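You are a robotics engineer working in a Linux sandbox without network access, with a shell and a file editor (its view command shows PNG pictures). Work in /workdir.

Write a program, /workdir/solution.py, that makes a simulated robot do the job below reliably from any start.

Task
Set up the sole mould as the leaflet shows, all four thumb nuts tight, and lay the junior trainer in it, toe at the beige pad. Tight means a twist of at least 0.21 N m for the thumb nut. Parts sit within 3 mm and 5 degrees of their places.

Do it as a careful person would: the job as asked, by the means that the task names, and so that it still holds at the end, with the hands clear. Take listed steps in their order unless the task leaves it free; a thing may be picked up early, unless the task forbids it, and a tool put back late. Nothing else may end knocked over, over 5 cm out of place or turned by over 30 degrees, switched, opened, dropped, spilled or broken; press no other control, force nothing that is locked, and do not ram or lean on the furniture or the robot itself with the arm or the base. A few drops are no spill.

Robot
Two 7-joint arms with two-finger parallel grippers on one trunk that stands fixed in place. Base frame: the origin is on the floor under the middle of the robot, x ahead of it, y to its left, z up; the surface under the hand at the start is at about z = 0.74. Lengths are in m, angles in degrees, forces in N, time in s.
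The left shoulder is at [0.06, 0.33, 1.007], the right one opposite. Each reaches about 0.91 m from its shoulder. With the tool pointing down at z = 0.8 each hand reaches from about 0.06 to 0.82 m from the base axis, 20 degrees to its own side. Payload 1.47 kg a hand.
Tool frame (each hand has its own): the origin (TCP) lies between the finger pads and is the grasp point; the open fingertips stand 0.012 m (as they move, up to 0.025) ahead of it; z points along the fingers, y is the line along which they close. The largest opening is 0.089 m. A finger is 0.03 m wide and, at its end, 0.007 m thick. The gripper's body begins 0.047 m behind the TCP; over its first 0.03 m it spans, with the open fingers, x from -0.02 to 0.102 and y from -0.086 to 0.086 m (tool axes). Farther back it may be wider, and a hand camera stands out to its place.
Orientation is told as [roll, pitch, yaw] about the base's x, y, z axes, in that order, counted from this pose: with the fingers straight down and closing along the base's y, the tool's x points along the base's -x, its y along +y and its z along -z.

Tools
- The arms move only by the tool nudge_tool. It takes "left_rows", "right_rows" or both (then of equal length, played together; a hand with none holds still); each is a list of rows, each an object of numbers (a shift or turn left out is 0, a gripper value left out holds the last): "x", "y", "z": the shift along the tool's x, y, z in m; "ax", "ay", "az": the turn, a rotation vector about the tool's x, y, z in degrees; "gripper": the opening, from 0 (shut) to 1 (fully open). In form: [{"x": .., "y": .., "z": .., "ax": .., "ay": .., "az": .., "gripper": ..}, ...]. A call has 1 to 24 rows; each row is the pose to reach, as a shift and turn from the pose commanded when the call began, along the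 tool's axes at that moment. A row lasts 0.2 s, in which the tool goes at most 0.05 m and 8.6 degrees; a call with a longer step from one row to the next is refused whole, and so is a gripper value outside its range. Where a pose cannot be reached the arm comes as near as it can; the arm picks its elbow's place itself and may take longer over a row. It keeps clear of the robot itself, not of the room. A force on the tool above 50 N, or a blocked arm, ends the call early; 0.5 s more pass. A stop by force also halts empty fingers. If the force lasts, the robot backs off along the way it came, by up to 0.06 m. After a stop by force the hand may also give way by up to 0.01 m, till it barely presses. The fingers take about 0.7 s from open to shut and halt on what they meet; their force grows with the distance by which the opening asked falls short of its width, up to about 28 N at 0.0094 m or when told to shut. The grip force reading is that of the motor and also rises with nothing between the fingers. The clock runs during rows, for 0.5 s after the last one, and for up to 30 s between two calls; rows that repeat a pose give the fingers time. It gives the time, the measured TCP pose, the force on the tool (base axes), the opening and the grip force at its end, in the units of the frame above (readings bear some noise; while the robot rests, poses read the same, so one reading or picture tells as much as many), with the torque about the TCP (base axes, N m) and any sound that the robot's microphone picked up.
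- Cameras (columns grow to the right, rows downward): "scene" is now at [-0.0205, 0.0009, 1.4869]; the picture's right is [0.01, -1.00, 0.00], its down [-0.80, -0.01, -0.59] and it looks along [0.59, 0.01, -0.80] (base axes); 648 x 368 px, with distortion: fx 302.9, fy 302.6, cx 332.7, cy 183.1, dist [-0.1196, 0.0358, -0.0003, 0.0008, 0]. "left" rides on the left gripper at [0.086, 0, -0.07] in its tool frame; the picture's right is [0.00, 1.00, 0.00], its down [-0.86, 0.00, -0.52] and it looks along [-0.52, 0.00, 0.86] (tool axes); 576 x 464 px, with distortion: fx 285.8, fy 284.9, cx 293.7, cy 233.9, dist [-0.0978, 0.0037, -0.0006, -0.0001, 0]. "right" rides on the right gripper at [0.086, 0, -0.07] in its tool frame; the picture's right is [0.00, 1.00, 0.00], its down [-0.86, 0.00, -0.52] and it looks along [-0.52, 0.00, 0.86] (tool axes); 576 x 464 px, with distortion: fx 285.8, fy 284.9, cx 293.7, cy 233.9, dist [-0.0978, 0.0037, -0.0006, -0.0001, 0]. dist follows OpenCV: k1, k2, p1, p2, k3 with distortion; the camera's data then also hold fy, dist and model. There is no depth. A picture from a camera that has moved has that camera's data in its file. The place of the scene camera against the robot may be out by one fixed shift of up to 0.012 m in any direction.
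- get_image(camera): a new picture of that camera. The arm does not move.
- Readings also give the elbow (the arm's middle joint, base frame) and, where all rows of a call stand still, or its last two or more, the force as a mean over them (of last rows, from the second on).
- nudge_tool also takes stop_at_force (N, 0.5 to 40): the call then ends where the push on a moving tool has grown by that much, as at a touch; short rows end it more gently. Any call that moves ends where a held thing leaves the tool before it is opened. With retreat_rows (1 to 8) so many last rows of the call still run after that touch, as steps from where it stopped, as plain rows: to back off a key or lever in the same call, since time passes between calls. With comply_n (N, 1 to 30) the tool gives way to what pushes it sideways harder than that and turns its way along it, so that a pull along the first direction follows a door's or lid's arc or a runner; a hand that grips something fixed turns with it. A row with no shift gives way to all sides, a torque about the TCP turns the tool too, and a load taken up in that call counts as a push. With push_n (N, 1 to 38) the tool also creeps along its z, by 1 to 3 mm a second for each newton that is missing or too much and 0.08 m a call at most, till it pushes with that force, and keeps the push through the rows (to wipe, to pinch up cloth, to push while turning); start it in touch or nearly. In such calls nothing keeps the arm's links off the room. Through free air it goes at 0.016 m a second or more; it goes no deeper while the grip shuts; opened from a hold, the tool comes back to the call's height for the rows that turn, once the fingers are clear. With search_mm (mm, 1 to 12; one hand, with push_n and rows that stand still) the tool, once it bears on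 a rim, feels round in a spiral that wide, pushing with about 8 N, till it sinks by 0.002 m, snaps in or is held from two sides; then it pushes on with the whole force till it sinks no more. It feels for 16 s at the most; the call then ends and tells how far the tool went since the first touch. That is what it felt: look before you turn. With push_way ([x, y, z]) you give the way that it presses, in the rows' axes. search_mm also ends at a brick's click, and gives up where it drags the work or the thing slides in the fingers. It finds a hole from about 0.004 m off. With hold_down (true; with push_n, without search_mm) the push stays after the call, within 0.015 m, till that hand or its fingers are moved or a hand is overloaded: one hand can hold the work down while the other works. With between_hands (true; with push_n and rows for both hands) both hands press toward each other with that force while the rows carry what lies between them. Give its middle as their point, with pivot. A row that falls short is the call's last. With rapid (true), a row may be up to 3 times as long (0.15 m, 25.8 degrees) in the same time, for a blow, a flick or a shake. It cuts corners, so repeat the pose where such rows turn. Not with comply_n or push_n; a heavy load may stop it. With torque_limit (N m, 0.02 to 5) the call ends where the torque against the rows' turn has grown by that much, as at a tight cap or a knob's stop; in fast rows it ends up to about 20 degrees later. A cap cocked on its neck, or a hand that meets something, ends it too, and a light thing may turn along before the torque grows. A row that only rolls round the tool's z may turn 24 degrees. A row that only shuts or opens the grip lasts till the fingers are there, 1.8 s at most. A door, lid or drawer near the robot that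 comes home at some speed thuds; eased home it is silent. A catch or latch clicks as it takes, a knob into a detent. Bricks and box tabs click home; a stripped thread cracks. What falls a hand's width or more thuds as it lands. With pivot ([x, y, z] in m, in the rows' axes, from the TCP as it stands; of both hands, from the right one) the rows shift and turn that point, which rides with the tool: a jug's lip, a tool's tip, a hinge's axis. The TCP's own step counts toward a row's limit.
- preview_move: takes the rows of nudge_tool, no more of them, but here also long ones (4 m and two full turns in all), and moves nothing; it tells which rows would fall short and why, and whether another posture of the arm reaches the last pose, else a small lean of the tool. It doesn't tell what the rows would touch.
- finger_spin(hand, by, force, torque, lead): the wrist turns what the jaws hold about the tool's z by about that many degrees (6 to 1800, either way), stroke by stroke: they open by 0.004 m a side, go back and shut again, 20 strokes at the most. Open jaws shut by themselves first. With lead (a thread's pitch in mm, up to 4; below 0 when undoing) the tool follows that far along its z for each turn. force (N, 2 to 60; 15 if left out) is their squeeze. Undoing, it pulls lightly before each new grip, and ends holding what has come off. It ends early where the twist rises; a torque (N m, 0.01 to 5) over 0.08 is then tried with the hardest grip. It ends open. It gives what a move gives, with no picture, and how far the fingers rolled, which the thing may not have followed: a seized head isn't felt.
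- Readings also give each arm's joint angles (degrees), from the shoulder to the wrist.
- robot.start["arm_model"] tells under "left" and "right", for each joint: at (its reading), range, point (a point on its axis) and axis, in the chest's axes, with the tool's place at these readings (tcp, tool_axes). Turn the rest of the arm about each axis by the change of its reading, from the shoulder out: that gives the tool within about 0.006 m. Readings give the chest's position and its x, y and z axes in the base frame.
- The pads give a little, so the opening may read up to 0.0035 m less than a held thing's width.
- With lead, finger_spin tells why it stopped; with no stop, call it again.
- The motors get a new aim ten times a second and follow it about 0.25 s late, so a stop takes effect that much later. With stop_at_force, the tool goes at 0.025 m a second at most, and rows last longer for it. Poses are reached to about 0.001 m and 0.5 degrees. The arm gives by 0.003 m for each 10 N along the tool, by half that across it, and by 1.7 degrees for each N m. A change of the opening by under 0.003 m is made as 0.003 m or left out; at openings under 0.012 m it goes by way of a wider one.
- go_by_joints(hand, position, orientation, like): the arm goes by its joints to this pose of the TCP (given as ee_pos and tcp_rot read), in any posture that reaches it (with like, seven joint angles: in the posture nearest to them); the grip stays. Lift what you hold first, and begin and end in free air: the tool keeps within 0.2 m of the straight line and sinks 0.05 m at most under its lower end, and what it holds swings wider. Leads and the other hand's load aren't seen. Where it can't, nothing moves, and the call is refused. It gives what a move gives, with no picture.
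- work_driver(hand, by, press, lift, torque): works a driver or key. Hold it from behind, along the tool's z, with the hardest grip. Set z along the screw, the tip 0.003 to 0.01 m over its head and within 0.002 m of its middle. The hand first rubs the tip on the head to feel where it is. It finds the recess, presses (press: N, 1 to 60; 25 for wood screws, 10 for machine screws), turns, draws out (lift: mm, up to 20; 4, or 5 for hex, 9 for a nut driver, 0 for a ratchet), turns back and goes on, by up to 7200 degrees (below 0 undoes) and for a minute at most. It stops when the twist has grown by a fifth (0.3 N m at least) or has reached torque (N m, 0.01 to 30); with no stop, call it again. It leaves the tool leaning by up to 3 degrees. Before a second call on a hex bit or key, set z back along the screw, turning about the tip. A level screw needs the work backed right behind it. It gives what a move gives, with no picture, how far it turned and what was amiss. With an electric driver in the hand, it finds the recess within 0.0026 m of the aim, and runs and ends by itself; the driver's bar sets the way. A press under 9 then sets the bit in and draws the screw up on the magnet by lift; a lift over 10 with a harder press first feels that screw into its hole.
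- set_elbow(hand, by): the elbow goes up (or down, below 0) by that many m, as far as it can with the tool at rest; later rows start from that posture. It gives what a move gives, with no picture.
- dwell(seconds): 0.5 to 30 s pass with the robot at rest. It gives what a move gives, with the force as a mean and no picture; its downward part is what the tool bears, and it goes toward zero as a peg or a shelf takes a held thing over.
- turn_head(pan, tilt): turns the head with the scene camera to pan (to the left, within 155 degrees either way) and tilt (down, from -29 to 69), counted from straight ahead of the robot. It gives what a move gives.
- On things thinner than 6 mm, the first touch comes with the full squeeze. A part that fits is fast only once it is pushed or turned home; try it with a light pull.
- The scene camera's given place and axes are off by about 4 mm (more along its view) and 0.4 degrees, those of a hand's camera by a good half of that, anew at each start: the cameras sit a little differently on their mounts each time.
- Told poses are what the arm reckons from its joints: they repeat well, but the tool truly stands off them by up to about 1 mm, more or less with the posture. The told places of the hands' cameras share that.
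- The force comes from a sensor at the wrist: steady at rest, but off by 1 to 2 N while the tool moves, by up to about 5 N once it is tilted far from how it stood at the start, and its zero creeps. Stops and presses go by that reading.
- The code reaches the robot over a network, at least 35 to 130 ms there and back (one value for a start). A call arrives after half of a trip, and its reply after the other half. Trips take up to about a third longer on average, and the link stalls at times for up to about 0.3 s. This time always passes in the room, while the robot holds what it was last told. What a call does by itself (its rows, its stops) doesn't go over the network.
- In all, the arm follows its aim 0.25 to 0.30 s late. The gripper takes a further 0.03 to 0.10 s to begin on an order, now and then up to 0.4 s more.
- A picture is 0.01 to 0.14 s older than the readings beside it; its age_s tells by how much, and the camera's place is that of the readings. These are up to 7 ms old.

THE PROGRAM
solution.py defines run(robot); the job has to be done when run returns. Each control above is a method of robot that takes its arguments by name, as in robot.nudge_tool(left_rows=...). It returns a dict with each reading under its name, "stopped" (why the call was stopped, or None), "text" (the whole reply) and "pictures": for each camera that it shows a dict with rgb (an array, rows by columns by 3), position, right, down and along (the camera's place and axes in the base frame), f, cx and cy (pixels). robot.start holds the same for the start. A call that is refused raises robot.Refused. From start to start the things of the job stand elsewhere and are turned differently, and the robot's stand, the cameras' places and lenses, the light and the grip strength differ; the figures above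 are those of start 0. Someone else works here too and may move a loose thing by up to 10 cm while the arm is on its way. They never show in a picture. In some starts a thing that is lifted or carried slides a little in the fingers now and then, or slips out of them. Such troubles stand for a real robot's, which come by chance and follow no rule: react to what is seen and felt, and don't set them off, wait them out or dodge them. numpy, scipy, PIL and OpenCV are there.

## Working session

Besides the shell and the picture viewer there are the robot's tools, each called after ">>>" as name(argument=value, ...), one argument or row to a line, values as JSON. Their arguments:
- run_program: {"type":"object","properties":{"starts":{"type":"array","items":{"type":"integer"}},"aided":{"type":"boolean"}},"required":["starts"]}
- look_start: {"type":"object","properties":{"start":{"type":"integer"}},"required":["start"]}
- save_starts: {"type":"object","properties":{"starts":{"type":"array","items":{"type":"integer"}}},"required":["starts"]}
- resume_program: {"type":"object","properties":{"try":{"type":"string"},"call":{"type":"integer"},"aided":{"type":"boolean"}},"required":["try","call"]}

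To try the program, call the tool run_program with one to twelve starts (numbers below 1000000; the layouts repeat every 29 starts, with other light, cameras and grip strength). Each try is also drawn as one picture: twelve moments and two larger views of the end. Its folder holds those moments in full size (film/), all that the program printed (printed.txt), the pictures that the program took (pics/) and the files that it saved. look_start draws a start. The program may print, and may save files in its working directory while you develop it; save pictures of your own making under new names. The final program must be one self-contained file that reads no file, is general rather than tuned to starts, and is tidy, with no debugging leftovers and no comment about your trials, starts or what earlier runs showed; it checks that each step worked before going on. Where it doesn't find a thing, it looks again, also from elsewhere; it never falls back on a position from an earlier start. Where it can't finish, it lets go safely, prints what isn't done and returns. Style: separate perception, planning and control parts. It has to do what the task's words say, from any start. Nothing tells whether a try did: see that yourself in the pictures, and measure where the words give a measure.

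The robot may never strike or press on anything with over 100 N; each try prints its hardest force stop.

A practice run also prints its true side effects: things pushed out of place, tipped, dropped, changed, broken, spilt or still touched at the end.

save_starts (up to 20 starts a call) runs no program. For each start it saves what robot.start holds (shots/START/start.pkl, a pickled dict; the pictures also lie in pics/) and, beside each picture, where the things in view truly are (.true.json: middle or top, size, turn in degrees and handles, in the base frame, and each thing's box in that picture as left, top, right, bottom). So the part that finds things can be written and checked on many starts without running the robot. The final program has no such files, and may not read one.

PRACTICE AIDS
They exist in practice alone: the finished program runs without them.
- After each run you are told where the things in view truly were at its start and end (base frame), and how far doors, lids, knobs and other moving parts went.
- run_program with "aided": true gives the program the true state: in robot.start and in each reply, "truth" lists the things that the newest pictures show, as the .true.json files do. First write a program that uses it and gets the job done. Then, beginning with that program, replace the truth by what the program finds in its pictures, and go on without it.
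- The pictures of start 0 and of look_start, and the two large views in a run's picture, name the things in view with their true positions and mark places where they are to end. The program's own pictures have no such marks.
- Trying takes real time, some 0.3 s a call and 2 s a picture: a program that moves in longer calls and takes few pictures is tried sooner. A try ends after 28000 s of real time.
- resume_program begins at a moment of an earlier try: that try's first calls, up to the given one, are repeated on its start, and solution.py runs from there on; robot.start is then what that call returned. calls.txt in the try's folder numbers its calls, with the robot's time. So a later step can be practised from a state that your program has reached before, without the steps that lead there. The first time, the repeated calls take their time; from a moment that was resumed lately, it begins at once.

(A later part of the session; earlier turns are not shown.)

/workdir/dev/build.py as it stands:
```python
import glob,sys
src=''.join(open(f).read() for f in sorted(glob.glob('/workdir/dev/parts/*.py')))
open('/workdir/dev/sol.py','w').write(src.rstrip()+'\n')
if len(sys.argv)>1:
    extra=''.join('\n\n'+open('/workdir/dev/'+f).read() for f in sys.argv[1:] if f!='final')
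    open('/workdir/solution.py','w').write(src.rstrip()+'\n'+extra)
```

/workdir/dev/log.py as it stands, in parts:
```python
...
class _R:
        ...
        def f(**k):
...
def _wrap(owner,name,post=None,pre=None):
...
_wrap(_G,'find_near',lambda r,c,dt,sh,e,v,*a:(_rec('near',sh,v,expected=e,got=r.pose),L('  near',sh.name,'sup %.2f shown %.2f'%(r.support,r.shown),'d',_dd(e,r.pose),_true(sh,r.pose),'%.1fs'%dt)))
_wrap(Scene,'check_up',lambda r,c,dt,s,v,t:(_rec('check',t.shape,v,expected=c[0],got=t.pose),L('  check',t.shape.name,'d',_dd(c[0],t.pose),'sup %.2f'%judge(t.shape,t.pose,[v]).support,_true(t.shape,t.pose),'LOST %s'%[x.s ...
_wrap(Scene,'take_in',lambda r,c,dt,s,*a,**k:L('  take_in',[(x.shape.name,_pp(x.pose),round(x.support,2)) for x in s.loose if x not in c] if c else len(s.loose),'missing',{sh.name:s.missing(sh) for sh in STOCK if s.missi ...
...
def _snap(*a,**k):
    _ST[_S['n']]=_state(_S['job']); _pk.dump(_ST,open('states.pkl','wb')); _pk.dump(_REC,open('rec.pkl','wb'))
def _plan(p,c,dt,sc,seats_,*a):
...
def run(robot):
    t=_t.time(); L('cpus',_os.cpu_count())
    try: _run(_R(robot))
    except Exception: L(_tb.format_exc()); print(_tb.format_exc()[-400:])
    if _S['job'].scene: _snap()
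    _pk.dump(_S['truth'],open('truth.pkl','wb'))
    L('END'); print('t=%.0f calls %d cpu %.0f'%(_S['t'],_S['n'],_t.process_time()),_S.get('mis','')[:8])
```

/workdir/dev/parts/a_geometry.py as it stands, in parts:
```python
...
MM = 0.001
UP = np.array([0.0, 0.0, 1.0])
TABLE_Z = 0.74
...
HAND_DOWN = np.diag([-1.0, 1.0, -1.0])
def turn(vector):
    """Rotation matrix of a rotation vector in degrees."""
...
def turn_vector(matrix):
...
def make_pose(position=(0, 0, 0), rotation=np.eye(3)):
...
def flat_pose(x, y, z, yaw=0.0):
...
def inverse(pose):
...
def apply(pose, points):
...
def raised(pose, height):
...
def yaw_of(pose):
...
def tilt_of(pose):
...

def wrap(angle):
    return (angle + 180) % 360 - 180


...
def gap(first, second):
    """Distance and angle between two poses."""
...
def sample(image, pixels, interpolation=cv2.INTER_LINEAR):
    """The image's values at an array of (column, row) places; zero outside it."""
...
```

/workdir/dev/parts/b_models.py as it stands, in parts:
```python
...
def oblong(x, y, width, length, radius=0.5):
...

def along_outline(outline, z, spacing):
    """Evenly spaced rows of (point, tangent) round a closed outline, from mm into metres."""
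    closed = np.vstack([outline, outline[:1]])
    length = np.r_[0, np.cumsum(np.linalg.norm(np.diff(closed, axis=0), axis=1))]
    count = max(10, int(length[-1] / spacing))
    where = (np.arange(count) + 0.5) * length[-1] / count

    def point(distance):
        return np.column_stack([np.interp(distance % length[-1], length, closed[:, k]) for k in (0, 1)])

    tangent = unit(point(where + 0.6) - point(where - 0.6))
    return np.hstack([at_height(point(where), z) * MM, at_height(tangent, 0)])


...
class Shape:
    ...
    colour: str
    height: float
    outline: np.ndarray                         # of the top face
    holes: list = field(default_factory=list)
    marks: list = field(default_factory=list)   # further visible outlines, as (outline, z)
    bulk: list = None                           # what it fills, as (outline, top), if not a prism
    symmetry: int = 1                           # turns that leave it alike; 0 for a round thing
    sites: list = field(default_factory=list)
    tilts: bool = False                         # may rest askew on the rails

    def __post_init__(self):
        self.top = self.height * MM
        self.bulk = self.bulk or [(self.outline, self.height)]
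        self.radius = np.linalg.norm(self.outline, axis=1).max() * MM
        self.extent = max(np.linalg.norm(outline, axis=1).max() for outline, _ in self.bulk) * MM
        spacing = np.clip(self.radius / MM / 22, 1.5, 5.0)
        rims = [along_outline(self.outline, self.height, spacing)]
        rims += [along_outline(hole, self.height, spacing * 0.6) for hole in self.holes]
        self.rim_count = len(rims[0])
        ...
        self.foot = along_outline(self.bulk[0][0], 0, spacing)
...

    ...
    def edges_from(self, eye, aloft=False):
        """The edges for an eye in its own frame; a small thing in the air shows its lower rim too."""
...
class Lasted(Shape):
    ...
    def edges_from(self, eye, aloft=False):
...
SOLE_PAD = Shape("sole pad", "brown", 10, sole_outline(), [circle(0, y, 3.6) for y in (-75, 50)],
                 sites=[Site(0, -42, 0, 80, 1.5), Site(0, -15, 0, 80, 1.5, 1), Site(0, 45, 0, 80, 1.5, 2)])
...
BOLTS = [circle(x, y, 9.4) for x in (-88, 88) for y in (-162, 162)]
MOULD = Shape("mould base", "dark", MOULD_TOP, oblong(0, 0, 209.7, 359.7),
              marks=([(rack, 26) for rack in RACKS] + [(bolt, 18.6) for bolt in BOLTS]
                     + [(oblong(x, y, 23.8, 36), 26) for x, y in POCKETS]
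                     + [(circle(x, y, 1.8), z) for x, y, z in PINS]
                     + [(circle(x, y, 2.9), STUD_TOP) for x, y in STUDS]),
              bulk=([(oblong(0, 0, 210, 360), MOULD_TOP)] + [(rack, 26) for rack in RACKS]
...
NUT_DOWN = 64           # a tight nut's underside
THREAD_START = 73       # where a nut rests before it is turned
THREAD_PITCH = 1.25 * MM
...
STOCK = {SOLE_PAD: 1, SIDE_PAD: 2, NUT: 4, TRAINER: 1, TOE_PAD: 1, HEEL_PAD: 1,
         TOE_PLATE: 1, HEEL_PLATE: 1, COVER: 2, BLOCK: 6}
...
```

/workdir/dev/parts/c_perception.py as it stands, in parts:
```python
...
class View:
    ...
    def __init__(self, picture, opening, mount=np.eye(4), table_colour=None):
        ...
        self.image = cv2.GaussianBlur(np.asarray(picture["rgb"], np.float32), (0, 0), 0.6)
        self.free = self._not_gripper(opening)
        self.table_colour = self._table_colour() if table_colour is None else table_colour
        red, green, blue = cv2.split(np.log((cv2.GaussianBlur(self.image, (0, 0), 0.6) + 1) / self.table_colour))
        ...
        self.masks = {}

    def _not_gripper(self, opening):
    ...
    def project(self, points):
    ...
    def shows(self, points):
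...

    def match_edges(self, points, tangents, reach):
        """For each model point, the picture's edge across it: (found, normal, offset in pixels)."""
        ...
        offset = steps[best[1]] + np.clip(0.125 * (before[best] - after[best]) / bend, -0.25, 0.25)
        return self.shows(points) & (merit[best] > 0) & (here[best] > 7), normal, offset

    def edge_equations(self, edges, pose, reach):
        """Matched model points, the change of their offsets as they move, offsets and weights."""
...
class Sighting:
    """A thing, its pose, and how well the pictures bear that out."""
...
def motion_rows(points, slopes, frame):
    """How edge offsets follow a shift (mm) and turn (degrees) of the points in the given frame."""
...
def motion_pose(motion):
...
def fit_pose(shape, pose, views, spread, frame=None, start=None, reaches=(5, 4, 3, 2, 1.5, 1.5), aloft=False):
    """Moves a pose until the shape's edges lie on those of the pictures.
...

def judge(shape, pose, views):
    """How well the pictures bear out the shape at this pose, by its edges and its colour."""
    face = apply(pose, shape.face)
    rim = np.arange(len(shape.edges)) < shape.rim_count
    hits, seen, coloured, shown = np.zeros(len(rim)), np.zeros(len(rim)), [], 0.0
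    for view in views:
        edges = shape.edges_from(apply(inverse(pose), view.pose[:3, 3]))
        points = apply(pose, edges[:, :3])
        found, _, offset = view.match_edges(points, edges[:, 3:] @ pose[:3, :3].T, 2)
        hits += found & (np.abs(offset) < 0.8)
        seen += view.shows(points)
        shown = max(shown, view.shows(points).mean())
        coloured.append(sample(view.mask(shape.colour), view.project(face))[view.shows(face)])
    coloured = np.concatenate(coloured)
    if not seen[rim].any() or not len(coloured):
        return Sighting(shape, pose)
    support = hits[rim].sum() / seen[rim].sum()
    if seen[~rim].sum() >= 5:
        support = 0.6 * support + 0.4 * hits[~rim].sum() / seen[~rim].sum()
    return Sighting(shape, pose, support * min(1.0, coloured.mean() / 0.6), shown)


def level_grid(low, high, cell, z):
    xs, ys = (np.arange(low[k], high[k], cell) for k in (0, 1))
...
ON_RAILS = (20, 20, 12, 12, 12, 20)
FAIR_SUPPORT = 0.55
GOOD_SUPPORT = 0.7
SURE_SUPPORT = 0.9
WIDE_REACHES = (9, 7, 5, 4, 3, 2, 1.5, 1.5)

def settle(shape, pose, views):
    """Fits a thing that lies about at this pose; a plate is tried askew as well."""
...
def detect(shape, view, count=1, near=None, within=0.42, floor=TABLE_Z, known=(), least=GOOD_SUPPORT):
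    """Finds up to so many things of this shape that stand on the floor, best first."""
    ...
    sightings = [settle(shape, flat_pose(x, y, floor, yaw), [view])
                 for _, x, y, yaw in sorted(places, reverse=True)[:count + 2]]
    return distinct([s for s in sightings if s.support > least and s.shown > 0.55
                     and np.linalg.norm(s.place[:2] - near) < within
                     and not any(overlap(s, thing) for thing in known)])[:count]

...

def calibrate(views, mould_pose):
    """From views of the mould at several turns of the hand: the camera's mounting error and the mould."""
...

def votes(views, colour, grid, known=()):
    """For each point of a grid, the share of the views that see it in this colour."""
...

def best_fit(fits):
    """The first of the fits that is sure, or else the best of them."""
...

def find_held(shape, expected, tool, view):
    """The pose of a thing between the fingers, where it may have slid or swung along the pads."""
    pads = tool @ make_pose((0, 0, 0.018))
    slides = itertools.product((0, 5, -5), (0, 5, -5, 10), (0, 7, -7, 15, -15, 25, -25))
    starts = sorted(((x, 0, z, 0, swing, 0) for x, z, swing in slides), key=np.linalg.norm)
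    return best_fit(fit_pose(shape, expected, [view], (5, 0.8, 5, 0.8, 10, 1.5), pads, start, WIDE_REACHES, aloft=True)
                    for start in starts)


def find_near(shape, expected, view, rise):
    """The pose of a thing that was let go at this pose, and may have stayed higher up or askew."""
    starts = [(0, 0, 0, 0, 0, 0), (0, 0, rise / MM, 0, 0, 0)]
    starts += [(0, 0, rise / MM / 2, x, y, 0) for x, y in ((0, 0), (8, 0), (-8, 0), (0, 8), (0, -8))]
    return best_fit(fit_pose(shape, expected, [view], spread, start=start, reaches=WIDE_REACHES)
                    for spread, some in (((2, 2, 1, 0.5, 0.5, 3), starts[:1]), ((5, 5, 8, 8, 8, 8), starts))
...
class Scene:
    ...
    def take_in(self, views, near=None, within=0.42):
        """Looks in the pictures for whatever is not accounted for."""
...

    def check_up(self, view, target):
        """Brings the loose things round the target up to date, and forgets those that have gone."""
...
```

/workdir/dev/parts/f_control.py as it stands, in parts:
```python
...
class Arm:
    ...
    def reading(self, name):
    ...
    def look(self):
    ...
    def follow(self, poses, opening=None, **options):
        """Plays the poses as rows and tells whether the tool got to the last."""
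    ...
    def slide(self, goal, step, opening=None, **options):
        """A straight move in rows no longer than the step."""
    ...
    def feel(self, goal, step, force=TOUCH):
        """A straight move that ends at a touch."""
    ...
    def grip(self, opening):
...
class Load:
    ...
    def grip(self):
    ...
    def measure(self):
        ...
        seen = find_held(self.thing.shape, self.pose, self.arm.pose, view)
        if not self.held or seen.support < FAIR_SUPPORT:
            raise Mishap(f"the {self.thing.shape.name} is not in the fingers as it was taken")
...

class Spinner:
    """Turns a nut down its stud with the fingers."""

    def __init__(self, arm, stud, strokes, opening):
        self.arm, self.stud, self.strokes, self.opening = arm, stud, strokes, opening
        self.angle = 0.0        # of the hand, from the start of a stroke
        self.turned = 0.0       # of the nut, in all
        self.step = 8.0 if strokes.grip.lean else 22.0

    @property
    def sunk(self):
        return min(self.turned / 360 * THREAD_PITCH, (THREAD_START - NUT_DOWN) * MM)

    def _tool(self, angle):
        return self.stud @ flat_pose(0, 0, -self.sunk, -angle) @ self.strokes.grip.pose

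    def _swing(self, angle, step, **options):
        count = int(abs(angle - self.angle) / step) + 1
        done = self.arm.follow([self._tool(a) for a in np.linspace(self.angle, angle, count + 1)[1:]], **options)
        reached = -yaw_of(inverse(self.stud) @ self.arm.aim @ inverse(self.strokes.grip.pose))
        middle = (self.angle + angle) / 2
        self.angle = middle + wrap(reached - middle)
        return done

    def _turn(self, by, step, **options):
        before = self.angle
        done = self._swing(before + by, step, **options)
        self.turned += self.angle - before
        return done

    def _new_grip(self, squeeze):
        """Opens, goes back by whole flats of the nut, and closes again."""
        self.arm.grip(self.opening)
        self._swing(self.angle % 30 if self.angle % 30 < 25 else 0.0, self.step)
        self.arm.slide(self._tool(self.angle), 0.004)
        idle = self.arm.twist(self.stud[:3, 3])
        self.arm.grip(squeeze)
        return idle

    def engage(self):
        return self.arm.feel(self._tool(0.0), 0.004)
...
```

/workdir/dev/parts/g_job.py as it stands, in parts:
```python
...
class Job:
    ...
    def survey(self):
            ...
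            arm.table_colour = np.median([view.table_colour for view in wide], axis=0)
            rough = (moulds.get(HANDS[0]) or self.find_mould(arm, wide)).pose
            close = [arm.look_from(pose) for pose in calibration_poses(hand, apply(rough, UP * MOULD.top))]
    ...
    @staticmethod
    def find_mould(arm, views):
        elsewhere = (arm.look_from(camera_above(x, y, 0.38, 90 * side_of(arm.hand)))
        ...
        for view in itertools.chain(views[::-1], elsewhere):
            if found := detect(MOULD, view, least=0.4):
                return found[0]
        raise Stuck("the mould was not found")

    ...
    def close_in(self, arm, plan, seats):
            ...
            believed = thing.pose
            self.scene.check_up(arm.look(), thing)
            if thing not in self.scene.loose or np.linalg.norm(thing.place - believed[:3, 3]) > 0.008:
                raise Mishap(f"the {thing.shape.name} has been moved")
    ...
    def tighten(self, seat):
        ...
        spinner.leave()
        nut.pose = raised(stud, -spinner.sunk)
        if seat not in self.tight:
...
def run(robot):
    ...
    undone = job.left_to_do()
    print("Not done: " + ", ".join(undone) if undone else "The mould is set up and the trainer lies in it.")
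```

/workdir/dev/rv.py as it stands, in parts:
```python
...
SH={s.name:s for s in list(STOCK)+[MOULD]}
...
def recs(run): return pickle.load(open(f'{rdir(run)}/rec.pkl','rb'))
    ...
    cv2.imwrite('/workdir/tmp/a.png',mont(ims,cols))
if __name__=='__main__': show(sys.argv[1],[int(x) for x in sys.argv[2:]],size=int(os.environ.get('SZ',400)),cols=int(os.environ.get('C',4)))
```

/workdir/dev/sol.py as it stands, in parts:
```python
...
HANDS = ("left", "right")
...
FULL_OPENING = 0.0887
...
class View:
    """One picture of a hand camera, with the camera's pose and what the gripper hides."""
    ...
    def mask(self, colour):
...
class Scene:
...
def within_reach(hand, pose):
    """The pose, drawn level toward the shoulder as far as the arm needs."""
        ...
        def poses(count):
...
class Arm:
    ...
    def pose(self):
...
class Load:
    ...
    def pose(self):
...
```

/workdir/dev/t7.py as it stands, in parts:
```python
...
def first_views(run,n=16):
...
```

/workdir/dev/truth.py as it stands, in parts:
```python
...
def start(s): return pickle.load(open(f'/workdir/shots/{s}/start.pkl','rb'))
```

View /workdir/tmp/a.png

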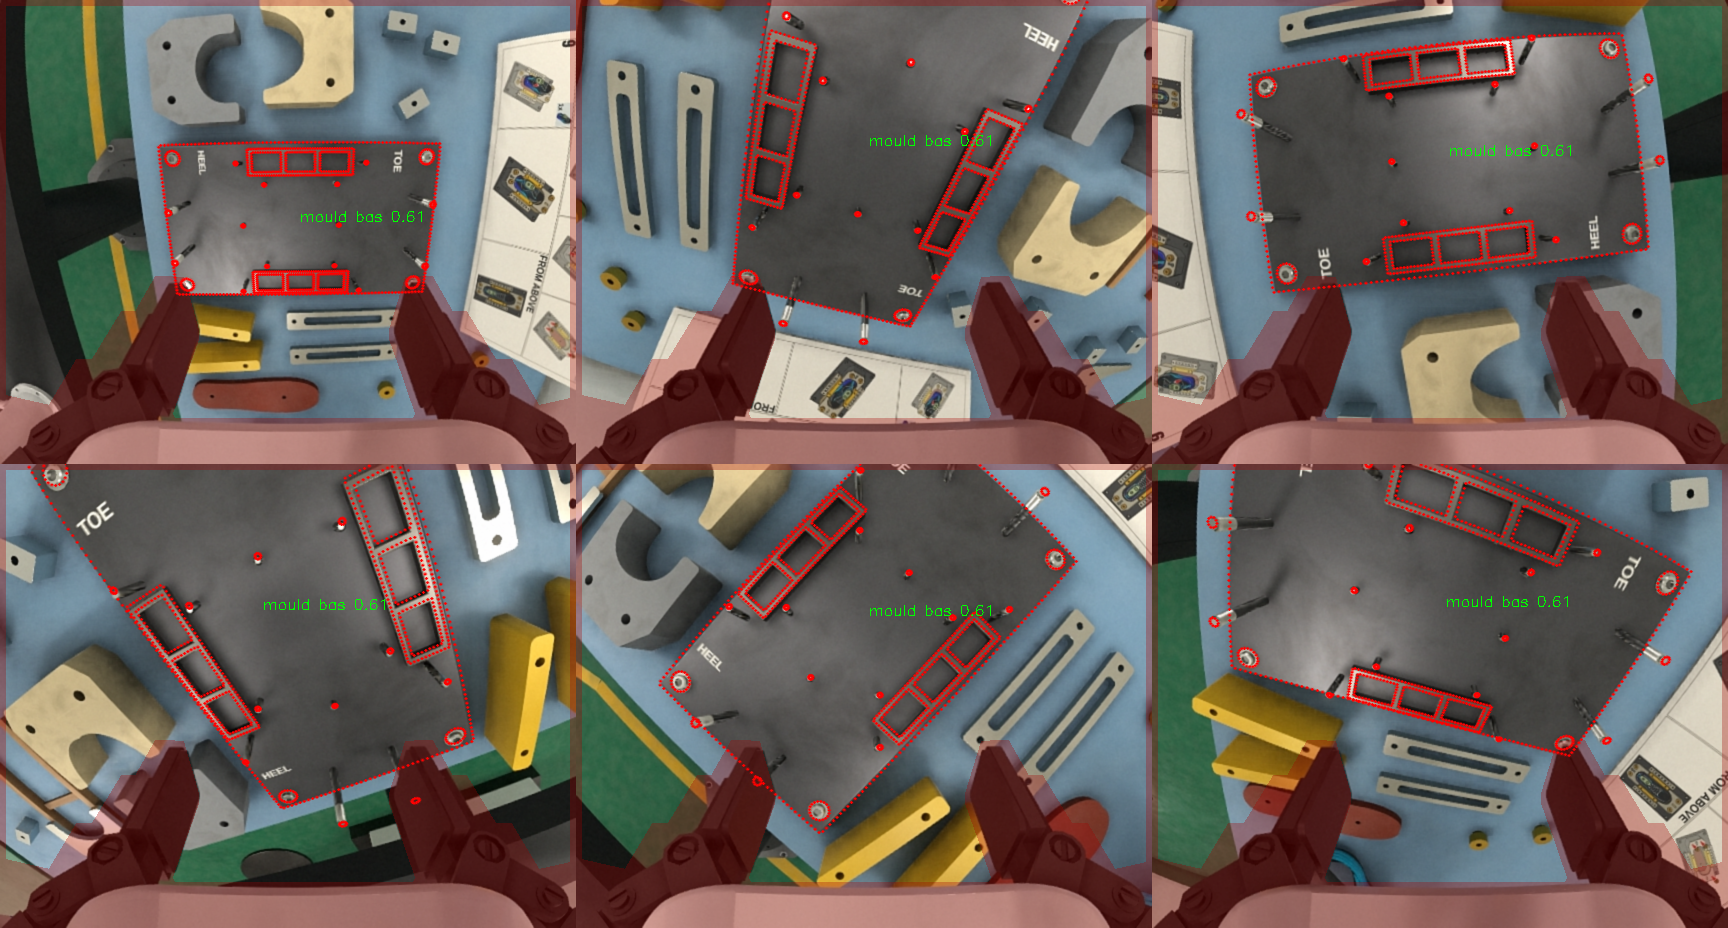

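```bash
cd /workdir/dev; cat > t8.py <<'EOF'
from t7 import *
V=first_views('008_start13')[:8]
m=[x for v in V[2::-1] for x in detect(MOULD,v,least=.4)][0]
U=[v for v in V if judge(MOULD,m.pose,[v]).shown>.55]
frame=flat_pose(*m.pose[:2,3],TABLE_Z,yaw_of(m.pose))
for name,starts,reaches,spread in [('old',[(x,y,0,0,0,0) for x,y in itertools.product((-6,-2,2,6),repeat=2)],(5,4,3,2),(20,20,4,.1,.1,2)),
   ('wide',[(x,y,0,0,0,0) for x,y in itertools.product((-6,-2,2,6),repeat=2)],(7,6,5,4,3,2,2),(20,20,10,.2,.2,2)),
   ('3d',[(x,y,z,0,0,0) for x,y,z in itertools.product((-5,0,5),(-5,0,5),(-3,3))],(6,5,4,3,2,2),(20,20,10,.2,.2,2))]:
  print(name); t=time.time()
  for v in U:
    fits=[fit_pose(MOULD,frame,[v],spread,start=s,reaches=reaches) for s in starts]; b=max(fits,key=lambda f:f.support)
    print('  %.2f'%b.support,sum(f.support>b.support-.03 for f in fits),(b.place-frame[:3,3])*1000,turn_vector(inverse(frame)@b.pose))
  print(time.time()-t)
EOF
python3 t8.py
```

```text
old
  0.83 2 [ 0.44  0.1  -4.77] [ 0.02 -0.02 -0.05]
  0.91 4 [ 0.06 -0.89 -5.27] [ 0.02 -0.06 -0.02]
  0.57 1 [ 2.53  5.67 -3.04] [-0.06  0.05 -0.08]
  0.88 1 [-1.89  4.5  -6.28] [ 0.    0.   -0.02]
  0.44 2 [ 1.54  1.28 -0.37] [-0.12 -0.02 -0.07]
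  0.42 2 [ 1.65  1.9  -1.05] [-0.04  0.04 -0.11]
  0.93 1 [ 1.31 -1.82 -4.8 ] [ 0.01 -0.05 -0.05]
2.0721442699432373
wide
  0.83 4 [ 0.42 -0.13 -5.08] [ 0.03 -0.05 -0.06]
  0.90 10 [-0.04 -1.24 -5.89] [ 0.11 -0.13 -0.02]
  0.94 1 [ 3.18  5.1  -5.06] [ 0.13 -0.06 -0.06]
  0.91 2 [-1.87  4.43 -6.7 ] [ 0.02  0.02 -0.03]
  0.80 1 [-6.11  3.94 -4.93] [ 0.03  0.03 -0.08]
  0.94 1 [-1.75  0.78 -6.87] [ 0.06 -0.01 -0.09]
  0.94 2 [ 1.23 -1.8  -5.11] [ 0.04 -0.08 -0.05]
3.53816556930542
3d
  0.83 3 [ 0.42 -0.18 -5.04] [ 0.04 -0.07 -0.04]
  0.88 3 [-0.03 -0.87 -5.81] [ 0.11 -0.08 -0.03]
  0.95 2 [ 3.19  5.1  -5.08] [ 0.13 -0.06 -0.06]
  0.91 2 [-1.87  4.43 -6.7 ] [ 0.02  0.02 -0.03]
  0.82 1 [-6.16  3.9  -5.07] [ 0.01 -0.02 -0.07]
  0.94 2 [-1.75  0.75 -6.94] [ 0.07 -0.03 -0.09]
  0.94 2 [ 1.16 -1.72 -4.89] [ 0.01 -0.08 -0.06]
3.3172454833984375
```

```bash
cd /workdir/dev; python3 - <<'EOF'
p='parts/c_perception.py'; s=open(p).read()
a=s.index('def calibrate'); b=s.index('def votes')
s=s[:a]+'''def solve_mount(views, apparent, frame):
    """The camera's mounting error and the mould's pose that best explain where it appears in each view."""
    spread = np.array([3, 3, 3, 0.3, 0.3, 0.3, 10, 10, 0.7, 0.05, 0.05, 3])
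    motion = np.zeros(12)
    for _ in range(3):
        pose = frame @ motion_pose(motion[6:])
        rows, targets = [np.diag(1 / spread)], [-motion / spread]
        for view, seen in zip(views, apparent):
            view.pose = view.told @ motion_pose(motion[:6])
            matched = view.pose @ seen
            points, slopes, offset, weight = view.edge_equations(MOULD.edges, matched, 1.5)
            offset += (slopes * (points - apply(pose @ inverse(matched), points))).sum(1)
            both = np.hstack([-motion_rows(points, slopes, view.pose), motion_rows(points, slopes, pose)])
            rows.append(both * weight[:, None])
            targets.append(offset * weight)
        motion += np.linalg.lstsq(np.vstack(rows), np.concatenate(targets), rcond=None)[0]
    return motion_pose(motion[:6]), frame @ motion_pose(motion[6:])


def calibrate(views, rough):
    """From views of the mould at several turns of the hand: the camera's mounting error and the mould."""
    mount, pose = np.eye(4), flat_pose(*rough[:2, 3], TABLE_Z, yaw_of(rough))
    for shifts in ((-5, 0, 5), (-3, 0, 3), (-1, 1)):
        starts = [(x, y, (x - y) / 2, 0, 0, 0) for x, y in itertools.product(shifts, repeat=2)]
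        fits = []
        for view in views:
            view.pose = view.told @ mount
            fits.append(best_fit(fit_pose(MOULD, pose, [view], (20, 20, 10, 0.2, 0.2, 2), start=start,
                                          reaches=(7, 6, 5, 4, 3, 2, 2)) for start in starts))
        good = [(view, inverse(view.pose) @ fit.pose) for view, fit in zip(views, fits)
                if fit.support > 0.8 * max(fit.support for fit in fits)]
        mount, pose = solve_mount(*zip(*good), flat_pose(*pose[:2, 3], TABLE_Z, yaw_of(pose)))
        for view in views:
            view.pose = view.told @ mount
        mould = max((judge(MOULD, pose @ flat_pose(0, 0, 0, yaw), views) for yaw in (0, 180)),
                    key=lambda way: way.support)
        pose = mould.pose
    return mount, mould


'''+s[b:]
# move best_fit before settle
a=s.index('def best_fit'); b=s.index('def find_held'); bf=s[a:b]; s=s[:a]+s[b:]
s=s.replace('def settle(',bf+'def settle(')
open(p,'w').write(s)
EOF
python3 build.py; cat > t8.py <<'EOF'
from t7 import *
for run in sys.argv[1:]:
  A=first_views(run); m=[x for v in A[2::-1] for x in detect(MOULD,v,least=.4)][0].pose
  for V in (A[:8],A[8:]):
    U=[v for v in V if judge(MOULD,m,[v]).shown>.55]; t=time.time()
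    mount,M=calibrate(U,m); m=M.pose
    print(run,mount[:3,3]*1000,turn_vector(mount),M.place*1000,'%.2f tilt %.2f sup %.2f'%(yaw_of(m),tilt_of(m),M.support),'%.1fs'%(time.time()-t))
    for v in U:
        f=fit_pose(MOULD,m,[v],(3,3,3,.01,.01,.01),reaches=(2,2,1.5)); print('     %.2f %.2f'%(judge(MOULD,m,[v]).support,f.support),(f.place-m[:3,3])*1000)
EOF
python3 t8.py 008_start13 008_start0
```

```text
008_start13 [-1.05 -0.92 -7.45] [ 0.08 -0.02  0.13] [605.09  59.52 740.7 ] -89.98 tilt 0.08 sup 0.89 3.3s
     0.84 0.84 [0.   0.49 0.51]
     0.87 0.88 [ 0.05 -0.02  0.24]
     0.95 0.95 [-0.01  0.02  0.04]
     0.90 0.91 [0.12 0.02 0.05]
     0.82 0.82 [-0.09 -0.05  0.03]
     0.90 0.92 [ 0.04  0.06 -0.17]
     0.94 0.94 [-0.05  0.01 -0.03]
008_start13 [-1.6   0.04  0.43] [-0.23  0.24 -0.04] [605.92  59.58 740.18] -90.02 tilt 0.07 sup 0.89 3.7s
     0.90 0.90 [ 0.16 -0.14  0.38]
     0.83 0.83 [-0.15 -0.16 -0.29]
     0.89 0.89 [-0.23 -0.05  0.12]
     0.86 0.84 [ 0.11 -0.07  0.12]
     0.88 0.87 [0.07 0.01 0.05]
     0.92 0.93 [ 0.08  0.02 -0.02]
     0.95 0.95 [-0.03  0.13 -0.05]
008_start0 [-0.15 -1.53  0.07] [-0.02  0.01 -0.06] [553.96  60.74 741.44] -89.90 tilt 0.09 sup 0.90 4.1s
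     0.88 0.88 [0.14 0.08 0.12]
     0.87 0.88 [-0.34 -0.02 -0.24]
     0.95 0.96 [-0.04 -0.07  0.01]
     0.89 0.89 [-0.13 -0.02 -0.11]
     0.89 0.90 [0.05 0.06 0.08]
     0.90 0.90 [ 0.07 -0.04  0.1 ]
     0.90 0.92 [ 0.18  0.   -0.07]
008_start0 [-1.73 -0.61 -2.62] [-0.25 -0.11  0.03] [554.56  60.9  740.12] -89.99 tilt 0.09 sup 0.90 2.1s
     0.91 0.90 [-0.03 -0.55  0.84]
     0.93 0.93 [ 0.02 -0.08 -0.  ]
     0.89 0.92 [-0.03  0.02  0.22]
     0.92 0.92 [ 0.16 -0.05  0.17]
     0.91 0.89 [-0.16 -0.08 -0.04]
     0.85 0.90 [ 0.42  0.23 -0.19]
     0.90 0.93 [-0.3  -0.08 -0.15]
```

```bash
cd /workdir/dev; python3 - <<'EOF'
from sol import *; from truth import *
for s in range(0,29,2):
    o=[]
    for h in HANDS:
        v=View(start(s)['pictures'][h],FULL_OPENING)
        g=np.linalg.norm(v.image[:,1:]-v.image[:,:-1],axis=2)
        m=v.mask('table')[:,1:]>0
        o+=['%.2f %.2f'%(np.median(g[m]),np.median(g)), v.table_colour.round()]
    print(s,*o)
EOF
```

```text
0 1.82 1.87 [112. 140. 157.] 1.80 1.85 [117. 144. 166.]
2 1.21 1.28 [103. 127. 143.] 1.11 1.17 [103. 131. 148.]
4 1.37 1.42 [111. 133. 143.] 1.05 1.14 [116. 139. 151.]
6 1.74 1.81 [104. 133. 154.] 1.00 1.04 [100. 126. 146.]
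8 1.19 1.27 [100. 128. 149.] 1.20 1.25 [104. 133. 157.]
10 1.80 1.92 [ 92. 113. 123.] 1.57 1.58 [124. 151. 165.]
12 1.15 1.17 [116. 134. 144.] 1.52 1.59 [119. 144. 155.]
14 1.96 2.02 [106. 133. 149.] 1.21 1.30 [120. 151. 169.]
16 0.97 1.02 [105. 129. 138.] 1.35 1.51 [ 97. 121. 135.]
18 1.13 1.23 [105. 136. 157.] 1.41 1.46 [125. 153. 173.]
20 2.11 2.16 [102. 134. 158.] 1.50 1.63 [124. 161. 190.]
22 1.38 1.41 [113. 141. 154.] 1.61 1.65 [108. 137. 153.]
24 2.45 2.52 [115. 142. 161.] 2.44 2.52 [140. 169. 187.]
26 1.33 1.40 [114. 141. 155.] 2.00 2.12 [102. 128. 143.]
28 1.22 1.26 [142. 175. 196.] 2.19 2.36 [111. 138. 157.]
```

```bash
cd /workdir/dev; python3 - <<'EOF'
p='parts/c_perception.py'; s=open(p).read()
s=s.replace('''        self.free = self._not_gripper(opening)
''','''        self.grain = np.median(np.linalg.norm(np.diff(self.image[::4], axis=1), axis=2))
        self.free = self._not_gripper(opening)
''')
s=s.replace("(merit[best] > 0) & (here[best] > 7)","(merit[best] > 0) & (here[best] > 1.5 + 2.3 * self.grain)")
s=s.replace('''    def match_edges(''','''    def share(self, colour, points):
        """The share of the points in view that have this colour."""
        return sample(self.mask(colour), self.project(points)).sum() / max(self.shows(points).sum(), 1)

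    def match_edges(''')
a=s.index('def judge'); b=s.index('def level_grid')
s=s[:a]+'''def judge(shape, pose, views):
    """How well the edges of the pictures bear out the shape at this pose."""
    rim = np.arange(len(shape.edges)) < shape.rim_count
    hits, seen, shown = np.zeros(len(rim)), np.zeros(len(rim)), 0.0
    for view in views:
        edges = shape.edges_from(apply(inverse(pose), view.pose[:3, 3]))
        points = apply(pose, edges[:, :3])
        found, _, offset = view.match_edges(points, edges[:, 3:] @ pose[:3, :3].T, 2)
        leeway = np.maximum(0.8, 0.00035 * view.focal[0] / np.linalg.norm(points - view.pose[:3, 3], axis=1))
        hits += found & (np.abs(offset) < leeway)
        seen += view.shows(points)
        shown = max(shown, view.shows(points).mean())
    support = hits[rim].sum() / max(seen[rim].sum(), 1)
    if seen[~rim].sum() >= 5:
        support = 0.6 * support + 0.4 * hits[~rim].sum() / seen[~rim].sum()
    return Sighting(shape, pose, support, shown)


'''+s[b:]
s=s.replace('''                 for _, x, y, yaw in sorted(places, reverse=True)[:count + 2]]
''','''                 for _, x, y, yaw in sorted(places, reverse=True)[:count + 2]]
    for sighting in sightings:
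        sighting.support *= min(1.0, view.share(shape.colour, apply(sighting.pose, shape.face)) / 0.6)
''')
s=s.replace("spread = np.array([3, 3, 3, 0.3,","spread = np.array([3, 3, 5, 0.3,")
s=s.replace("    mount, pose = np.eye(4), flat_pose(*rough[:2, 3], TABLE_Z, yaw_of(rough))\n","    mount, pose = make_pose(UP * (rough[2, 3] - TABLE_Z)), flat_pose(*rough[:2, 3], TABLE_Z, yaw_of(rough))\n")
s=s.replace('''def solve_mount''','''def find_mould(view):
    """The mould in a picture of a camera that is not yet set right, or None."""
    found = [sighting for offset in (0, -0.006, 0.006)
             for sighting in detect(MOULD, view, floor=TABLE_Z + offset, least=0.4)]
    return max(found, key=lambda sighting: sighting.support, default=None)


def solve_mount''')
a=s.index('def find_held'); b=s.index('def find_near')
s=s[:a]+'''def find_held(shape, expected, tool, view):
    """The pose of a thing between the fingers, where it may have slid or swung along the pads."""
    pads = make_pose(apply(tool, UP * 0.018), tool[:3, :3] @ turn((0, -slant_of(tool), 0)))
    firm = fit_pose(shape, expected, [view], (3, 0.5, 0.15, 0.15, 0.15, 1), pads, reaches=(5, 3, 2, 1.5), aloft=True)
    if firm.support > SURE_SUPPORT:
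        return firm
    slides = itertools.product((0, 5, -5), (0, 5, -5, 10), (0, 7, -7, 15, -15, 25, -25))
    starts = sorted(((x, 0, z, 0, swing, 0) for x, z, swing in slides), key=np.linalg.norm)
    slid = best_fit(fit_pose(shape, expected, [view], (5, 0.5, 5, 0.5, 10, 1), pads, start, WIDE_REACHES, aloft=True)
                    for start in starts)
    return slid if slid.support > max(firm.support + 0.12, GOOD_SUPPORT) else firm


'''+s[b:]
a=s.index('    def check_up')
s=s[:a]+'''    def check_up(self, view, target, floor):
        """Brings the loose things round the target up to date, and looks again for those that have gone."""
        before = len(self.loose)
        for thing in list(self.loose):
            shape, face = thing.shape, apply(thing.pose, thing.shape.face)
            if np.linalg.norm(thing.place - target.place) > 0.12 + shape.extent or view.shows(face).mean() < 0.4:
                continue
            fit = follow_up(thing, view, floor)
            if fit.support > (GOOD_SUPPORT if thing is target else SURE_SUPPORT):
                thing.pose = fit.pose
            elif thing is target or view.share("table", face) > 0.4:
                self.loose.remove(thing)
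        if len(self.loose) < before:
            self.take_in([view], target.place, 0.25)


'''
s=s.replace('''def find_held(''','''def follow_up(thing, view, floor):
    """A closer fit of a thing that lies about where it is believed to; flat on the floor, if that suits."""
    shape, pose = thing.shape, thing.pose
    if shape.tilts or tilt_of(pose) > 2.5 or abs(pose[2, 3] - floor) > 0.003:
        free = fit_pose(shape, pose, [view], ON_RAILS, reaches=WIDE_REACHES)
        pose = free.pose
        if tilt_of(pose) > 1.5 or abs(pose[2, 3] - floor) > 0.002:
            return free
    flat = flat_pose(*pose[:2, 3], floor, yaw_of(pose))
    return best_fit(fit_pose(shape, flat, [view], (20, 20, 0.15, 0.1, 0.1, 20), reaches=reaches)
                    for reaches in (WIDE_REACHES[2:], (14, 12) + WIDE_REACHES))


def find_held(''')
open(p,'w').write(s)

p='parts/a_geometry.py'; s=open(p).read()
s=s.replace('''def wrap(''','''def slant_of(tool):
    """How far a tool leans about the line along which its fingers close."""
    return np.degrees(np.arctan2(tool[2, 0], -tool[2, 2]))


def wrap(''')
open(p,'w').write(s)

p='parts/g_job.py'; s=open(p).read()
s=s.replace('''            if found := detect(MOULD, view, least=0.4):
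                return found[0]
''','''            if mould := find_mould(view):
                return mould
''').replace('def find_mould(arm, views)','def seek_mould(arm, views)').replace('self.find_mould(','self.seek_mould(')
s=s.replace("self.scene.check_up(arm.look(), thing)","self.scene.check_up(arm.look(), thing, self.scene.moulds[arm.hand][2, 3])")
s=s.replace('''            if thing not in self.scene.loose or np.linalg.norm(thing.place - believed[:3, 3]) > 0.008:''','''            if thing not in self.scene.loose or gap(thing.pose, believed)[0] > 0.008:''')
open(p,'w').write(s)

p='parts/f_control.py'; s=open(p).read()
s=s.replace('''        if not self.held or seen.support < FAIR_SUPPORT:''','''        if not self.held or seen.support < 0.4:''')
open(p,'w').write(s)

s=open('log.py').read()
s=s.replace("lambda r,c,dt,s,v,t:","lambda r,c,dt,s,v,t,f:").replace("lambda s,v,t:(t.pose","lambda s,v,t,f:(t.pose")
s=s.replace("_ST={}\n","""_ST={}; _MV=[]
_wrap(Arm,'_rows',lambda r,c,dt,a,poses,o:_MV.append(dict(n=_S['n']+1,hand=a.hand,aim=a.aim,before=a.pose,last=poses[-1],rows=len(poses),stopped=a.readings['stopped'])))
""").replace("_pk.dump(_REC,open('rec.pkl','wb'))","_pk.dump(_REC,open('rec.pkl','wb')); _pk.dump(_MV,open('moves.pkl','wb'))")
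s=s.replace("_S.get('mis','')[:8])","[(n,m[4:40]) for n,m in _S.get('mis',[])[:8]])")
open('log.py','w').write(s)
p='parts/g_job.py'; s=open(p).read()
s=s.replace('''    print("Not done: " + ", ".join(undone) if undone else''','''    print("Not done: " + ", ".join(dict.fromkeys(undone)) + "." if undone else''')
open(p,'w').write(s)
EOF
python3 build.py; python3 - <<'EOF'
from rv import *
print(slant_of(make_pose(rotation=HAND_DOWN@turn((0,20,0)))))
for run in ['008_start0']:
  for r in recs(run)[:60]:
    if r['kind']=='held' and (r['n']<52 or r['n']>100):
        v=view(run,r); f=find_held(SH[r['shape']],r['expected'],r['tool'],v); print(r['n'],r['shape'],'%.2f'%f.support,(f.place-r['expected'][:3,3])*1000)
EOF
```

```text
19.999999999999996
48 sole pad 0.80 [-3.09 -0.05 -3.89]
50 sole pad 0.71 [-0.16  0.21 -0.07]
104 wall block 0.92 [-0.21 -0.16  0.05]
106 wall block 1.00 [-0.42  0.06 -0.04]
108 wall block 1.00 [ 0.42 -0.05  0.04]
110 wall block 1.00 [-0.52 -0.21  0.03]
123 wall block 1.00 [ 0.43 -0.22  0.08]
125 wall block 1.00 [-0.04 -0.11 -0.04]
127 wall block 1.00 [-0.08  0.26  0.04]
129 wall block 0.98 [-0.11 -0.28  0.04]
144 wall block 0.95 [ 0.04 -0.37  0.04]
146 wall block 0.67 [-0.35  0.33 -0.  ]
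160 wall block 1.00 [-0.22 -0.55  0.06]
162 wall block 1.00 [ 0.62 -0.15 -0.06]
164 wall block 0.89 [-0.44  0.12  0.03]
197 wall block 1.00 [ 0.17  0.09 -0.02]
```

```bash
cd /workdir/dev; cat > refine.py <<'EOF'
"""BA of normal offsets of a shape's edge points over many views (poses free, priors given)."""
from rv import *
def gather(runs,shape,kinds=('check','held','near'),most=60):
    out=[]
    for run in runs:
        for r in recs(run):
            if r['shape']==shape.name and r['kind'] in kinds: out.append((run,r))
    if len(out)>most: out=[out[i] for i in np.linspace(0,len(out)-1,most).astype(int)]
    return [(view(run,r),r) for run,r in out]
def ba(shape,data,poses,spreads,iters=(6,5,4,3,3,2,2,2),smooth=3.0):
    E=shape.edges.copy(); N=np.cross(E[:,3:],UP); n=len(E); off=np.zeros(n)
    # loops
    cuts=[0]+[i+1 for i in range(n-1) if np.linalg.norm(E[i+1,:3]-E[i,:3])>0.0058 or i+1==shape.rim_count]+[n]
    D=[]
    for a,b in zip(cuts,cuts[1:]):
        for i in range(a,b):
            row=np.zeros(n); row[i]=1; row[a+(i+1-a)%(b-a)]-=1; D.append(row*smooth*(1 if a==0 else 6))
    D=np.array(D); mo=np.zeros((len(data),6)); cnt=np.zeros(n)
    for reach in iters:
        H=D.T@D+np.eye(n)*0.3; g=-H@off; parts=[]; cnt[:]=0; rs=[]
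        for k,(v,r) in enumerate(data):
            fr=poses[k]@motion_pose(mo[k]); P=apply(fr,E[:,:3]+N*off[:,None]*MM)
            f,normal,o=v.match_edges(P,E[:,3:]@fr[:3,:3].T,reach); idx=np.nonzero(f)[0]; P,normal,o=P[f],normal[f],o[f]
            px=v.project(P); sl=np.column_stack([((v.project(P+s)-px)*normal).sum(1)/1e-5 for s in np.eye(3)*1e-5])
            w=(np.abs(sl).max(1,initial=0)<1e5)/np.sqrt(1+(4*o/reach)**2)/(0.3*reach)
            A=motion_rows(P,sl,fr)*w[:,None]; B=np.zeros((len(idx),n)); B[np.arange(len(idx)),idx]=(sl*(N[idx]@fr[:3,:3].T)).sum(1)*MM*w
            Hp=A.T@A+np.diag(1/np.array(spreads[k])**2); gp=A.T@(o*w)-mo[k]/np.array(spreads[k])**2; C=A.T@B; Hi=np.linalg.inv(Hp)
            H+=B.T@B-C.T@Hi@C; g+=B.T@(o*w)-C.T@Hi@gp; parts.append((Hi,gp,C)); cnt[idx]+=np.abs(o)<1; rs.append(np.abs(o))
        d=np.linalg.solve(H,g); off+=d
        for k,(Hi,gp,C) in enumerate(parts): mo[k]+=Hi@(gp-C@d)
    print(shape.name,len(data),'views; median residual px',np.median(np.concatenate(rs)))
    return E,N,off,cnt,cuts,mo
def report(E,N,off,cnt,cuts,step=1):
    for a,b in zip(cuts,cuts[1:]):
        P=E[a:b,:2]/MM+N[a:b,:2]*off[a:b,None]
        if b-a<30: print('loop',P.mean(0),'r %.2f'%np.linalg.norm(P-P.mean(0),axis=1).mean(),'off %.2f'%off[a:b].mean(),'n',int(cnt[a:b].mean()))
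        else: print('loop',' '.join('(%.0f,%.0f)%+.2f'%(*(E[i,:2]/MM),off[i])+('?' if cnt[i]<2 else '') for i in range(a,b,step)))
if __name__=='__main__':
    data=gather(['008_start0','008_start13'],SOLE_PAD)
    data=[d for d in data if d[1]['kind']!='held']+[d for d in data if d[1]['kind']=='held'][::6]
    poses=[]
    for v,r in data:
        P=r['got']
        if r['kind']=='held':
            first=[x for x in recs('008_start0' if r['n'] in (0,) else '008_start0')]
            fits=[fit_pose(SOLE_PAD,P,[v],(5,5,.01,.3,.3,2),start=(0,y,0,0,0,0),reaches=WIDE_REACHES) for y in (0,)]
        poses.append(P)
    keep=[k for k,d in enumerate(data) if d[1]['kind']!='held']
    R0=recs('008_start0'); R1=recs('008_start13')
    D=[data[k] for k in keep]; PS=[poses[k] for k in keep]
    for run,R in (('008_start0',R0),('008_start13',R1)):
        H=[r for r in R if r['kind']=='held' and r['shape']=='sole pad']; hold=inverse(H[0]['tool'])@H[0]['expected']
        for r in H[:3]: D.append((view(run,r),r)); PS.append(r['tool']@hold)
    E,N,off,cnt,cuts,mo=ba(SOLE_PAD,D,PS,[(2,2,1.5,.5,.5,1)]*len(D))
    report(E,N,off,cnt,cuts,2); print(mo)
EOF
python3 refine.py
```

```text
sole pad 12 views; median residual px 0.18355777859687805
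loop (2,-109)-0.30 (12,-107)-0.33 (21,-102)-0.37 (27,-95)-0.47 (30,-85)-0.59 (30,-75)-0.46 (30,-65)-0.18 (30,-55)-0.24 (30,-45)-0.33 (30,-35)-0.33 (30,-25)-0.32 (31,-15)-0.66 (32,-6)-0.53 (34,4)-0.51 (35,14)-0.47 (35,24)-0.44 (36,34)-0.38 (36,44)-0.58 (36,54)-0.28 (36,64)-0.40 (34,74)-0.59 (32,83)-0.42? (28,92)-0.30? (22,101)-0.22? (14,107)-0.18? (5,109)-0.16? (-5,109)-0.16? (-14,107)-0.18? (-22,101)-0.22? (-28,92)-0.30? (-32,83)-0.41? (-34,74)-0.58 (-36,64)-0.42 (-36,54)-0.30 (-36,44)-0.57 (-36,34)-0.45 (-35,24)-0.43 (-35,14)-0.47 (-34,4)-0.53 (-32,-6)-0.53 (-31,-15)-0.66 (-30,-25)-0.38 (-30,-35)-0.37 (-30,-45)-0.35 (-30,-55)-0.28 (-30,-65)-0.27 (-30,-75)-0.58 (-30,-85)-0.60 (-27,-95)-0.55 (-21,-102)-0.40 (-12,-107)-0.34 (-2,-109)-0.31
loop [ -0. -75.] r 3.40 off -0.18 n 10
loop [ 0. 50.] r 3.70 off 0.12 n 12
[[-0.01  0.19  2.11  0.73  0.   -0.  ]
 [-0.03  0.13  1.46  0.54  0.03 -0.  ]
 [-0.05  0.    0.97  0.33  0.03 -0.01]
 [-0.05  0.13  1.65  0.64 -0.04 -0.01]
 [-0.03 -0.    0.92  0.34 -0.07 -0.  ]
 [-0.03  0.04  1.23  0.53 -0.09 -0.01]
 [ 0.04 -0.28 -2.38 -0.87 -0.   -0.01]
 [-0.19 -0.07 -2.53 -1.06  0.09 -0.02]
 [-0.02 -0.13 -2.31 -1.14  0.1   0.  ]
 [ 0.32  0.05 -2.31 -1.02 -0.04 -0.47]
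 [ 0.49  0.11 -2.18 -1.18  0.02 -0.52]
 [ 0.41 -0.18 -2.07 -1.26  0.1  -0.5 ]]
```

```bash
cd /workdir/dev; python3 - <<'EOF'
p='parts/b_models.py'; s=open(p).read()
s=s.replace('''        rims += [along_outline(hole''','''        rims[0][:, :3] -= self.bevel * MM * np.cross(rims[0][:, 3:], UP) * np.sign(signed_area(self.outline))
        rims += [along_outline(hole''')
s=s.replace('''    tilts: bool = False ''','''    bevel: float = 0.3                          # how far inside the outline its top face ends
    tilts: bool = False ''')
s=s.replace('''def along_outline(''','''def signed_area(outline):
    return cv2.contourArea(outline.astype(np.float32), oriented=True)


def along_outline(''')
s=s.replace('''MOULD_TOP, oblong(0, 0, 209.7, 359.7),''','''MOULD_TOP, oblong(0, 0, 209.7, 359.7), bevel=0,''')
open(p,'w').write(s)
EOF
python3 build.py log.py; python3 - <<'EOF'
from rv import *
for s in STOCK: print(s.name,np.sign(signed_area(s.outline)),np.sign(signed_area(s.bulk[0][0])))
for run in ['008_start0']:
  for r in recs(run)[:60]:
    if r['kind']=='held' and (r['n']<50 or r['n']>100):
        v=view(run,r); f=find_held(SH[r['shape']],r['expected'],r['tool'],v); print(r['n'],r['shape'],'%.2f'%f.support,(f.place-r['expected'][:3,3])*1000,turn_vector(inverse(r['expected'])@f.pose))
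EOF
```

```text
sole pad 1.0 1.0
yellow side pad 1.0 1.0
thumb nut 1.0 1.0
junior trainer 1.0 1.0
beige toe pad 1.0 1.0
grey heel pad -1.0 -1.0
toe clamp plate 1.0 1.0
heel clamp plate -1.0 -1.0
slotted cover 1.0 1.0
wall block 1.0 1.0
48 sole pad 0.87 [-0.89 -0.04 -2.86] [-0.94  0.01 -0.03]
104 wall block 0.95 [-0.2  -0.17  0.06] [-0.   -0.    0.04]
106 wall block 1.00 [-0.37  0.06  0.01] [ 0.05 -0.    0.09]
108 wall block 1.00 [ 0.79 -0.04  0.76] [ 0.96  0.   -0.09]
110 wall block 1.00 [-0.47 -0.2   0.05] [ 0.05  0.   -0.16]
123 wall block 1.00 [0.25 0.58 1.22] [-0.76  0.08  0.32]
125 wall block 1.00 [-0.01 -0.11  0.01] [-0.03 -0.   -0.2 ]
127 wall block 1.00 [0.   0.26 0.05] [-0.04 -0.    0.01]
129 wall block 0.98 [-0.05 -0.28  0.04] [-0.05  0.    0.06]
144 wall block 0.92 [ 0.05 -0.38  0.06] [ 0.01 -0.    0.04]
146 wall block 0.70 [-0.4   0.34  0.02] [-0.01  0.    0.14]
160 wall block 0.97 [-0.19 -0.52  0.07] [ 0.03 -0.    0.01]
162 wall block 1.00 [ 0.66 -0.15 -0.02] [ 0.06 -0.    0.07]
164 wall block 0.89 [-0.39  0.11  0.05] [ 0.04 -0.   -0.05]
197 wall block 1.00 [0.21 0.1  0.03] [ 0.03 -0.    0.04]
```

```bash
cd /workdir/dev; python3 - <<'EOF'
p='parts/f_control.py'; s=open(p).read()
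a=s.index('class Spinner')
s=s[:a]+'''class Spinner:
    """Turns a nut down its stud with the fingers."""

    def __init__(self, arm, stud, strokes, opening):
        self.arm, self.stud, self.strokes, self.opening = arm, stud, strokes, opening
        self.angle = 0.0        # of the hand, from the start of a stroke
        self.turned = 0.0       # of the nut, in all

    def nut_pose(self, further=0.0):
        sunk = min((self.turned + further) / 360 * THREAD_PITCH, (THREAD_START - NUT_DOWN) * MM)
        return raised(self.stud, -sunk)

    def _tool(self, angle, further=0.0):
        return self.nut_pose(further) @ flat_pose(0, 0, 0, -angle) @ self.strokes.grip.pose

    def _swing(self, by, gripping, fast=False, **options):
        """Turns the hand about the stud and tells whether it got all the way."""
        fast = fast and not self.strokes.grip.lean
        steps = np.linspace(0, by, int(abs(by) / (20 if fast else 7.5)) + 2)[1:]
        done = self.arm.follow([self._tool(self.angle + step, step * gripping) for step in steps],
                               rapid=fast, **options)
        reached = -yaw_of(inverse(self.stud) @ self.arm.aim @ inverse(self.strokes.grip.pose))
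        made = by / 2 + wrap(reached - self.angle - by / 2)
        self.angle += made
        self.turned += made * gripping
        return done

    def _new_grip(self, squeeze):
        """Opens, goes back by whole flats of the nut and closes again; gives the idle torque reading."""
        self.arm.grip(self.opening)
        self._swing(-30 * ((self.angle + 5) // 30), gripping=False, fast=True)
        idle = self.arm.twist(self.stud[:3, 3])
        self.arm.grip(squeeze)
        return idle

    def engage(self):
        return self.arm.feel(self._tool(0.0), 0.004)

    def run_down(self):
        """Turns with a light grip until the nut bears on the plate."""
        while self.turned < 3600:
            self._new_grip(self.strokes.grip.width - 0.006)
            free = self._swing(self.strokes.length - self.angle, gripping=True, fast=True, torque_limit=0.1)
            if not free and self.turned > 1500:
                return True
        return False

    def draw_tight(self, torque):
        """Turns on in small steps with the hardest grip until the wrist feels the torque."""
        for _ in range(8):
            idle = self._new_grip(0)
            while self.angle < self.strokes.length:
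                twist = self.arm.twist(self.stud[:3, 3]) - idle
                if twist >= torque:
                    return True
                self._swing(2.0 if twist > torque / 2 else 5.0, gripping=True)
        return False

    def leave(self):
        self.arm.grip(self.opening)
        self.arm.slide(within_reach(self.arm.hand, raised(self.arm.aim, 0.04)), 0.015)


'''
open(p,'w').write(s)
p='parts/g_job.py'; s=open(p).read()
s=s.replace("nut.pose = raised(stud, -spinner.sunk)","nut.pose = spinner.nut_pose()")
open(p,'w').write(s)
EOF
python3 build.py log.py
```

```text
(no output)
```

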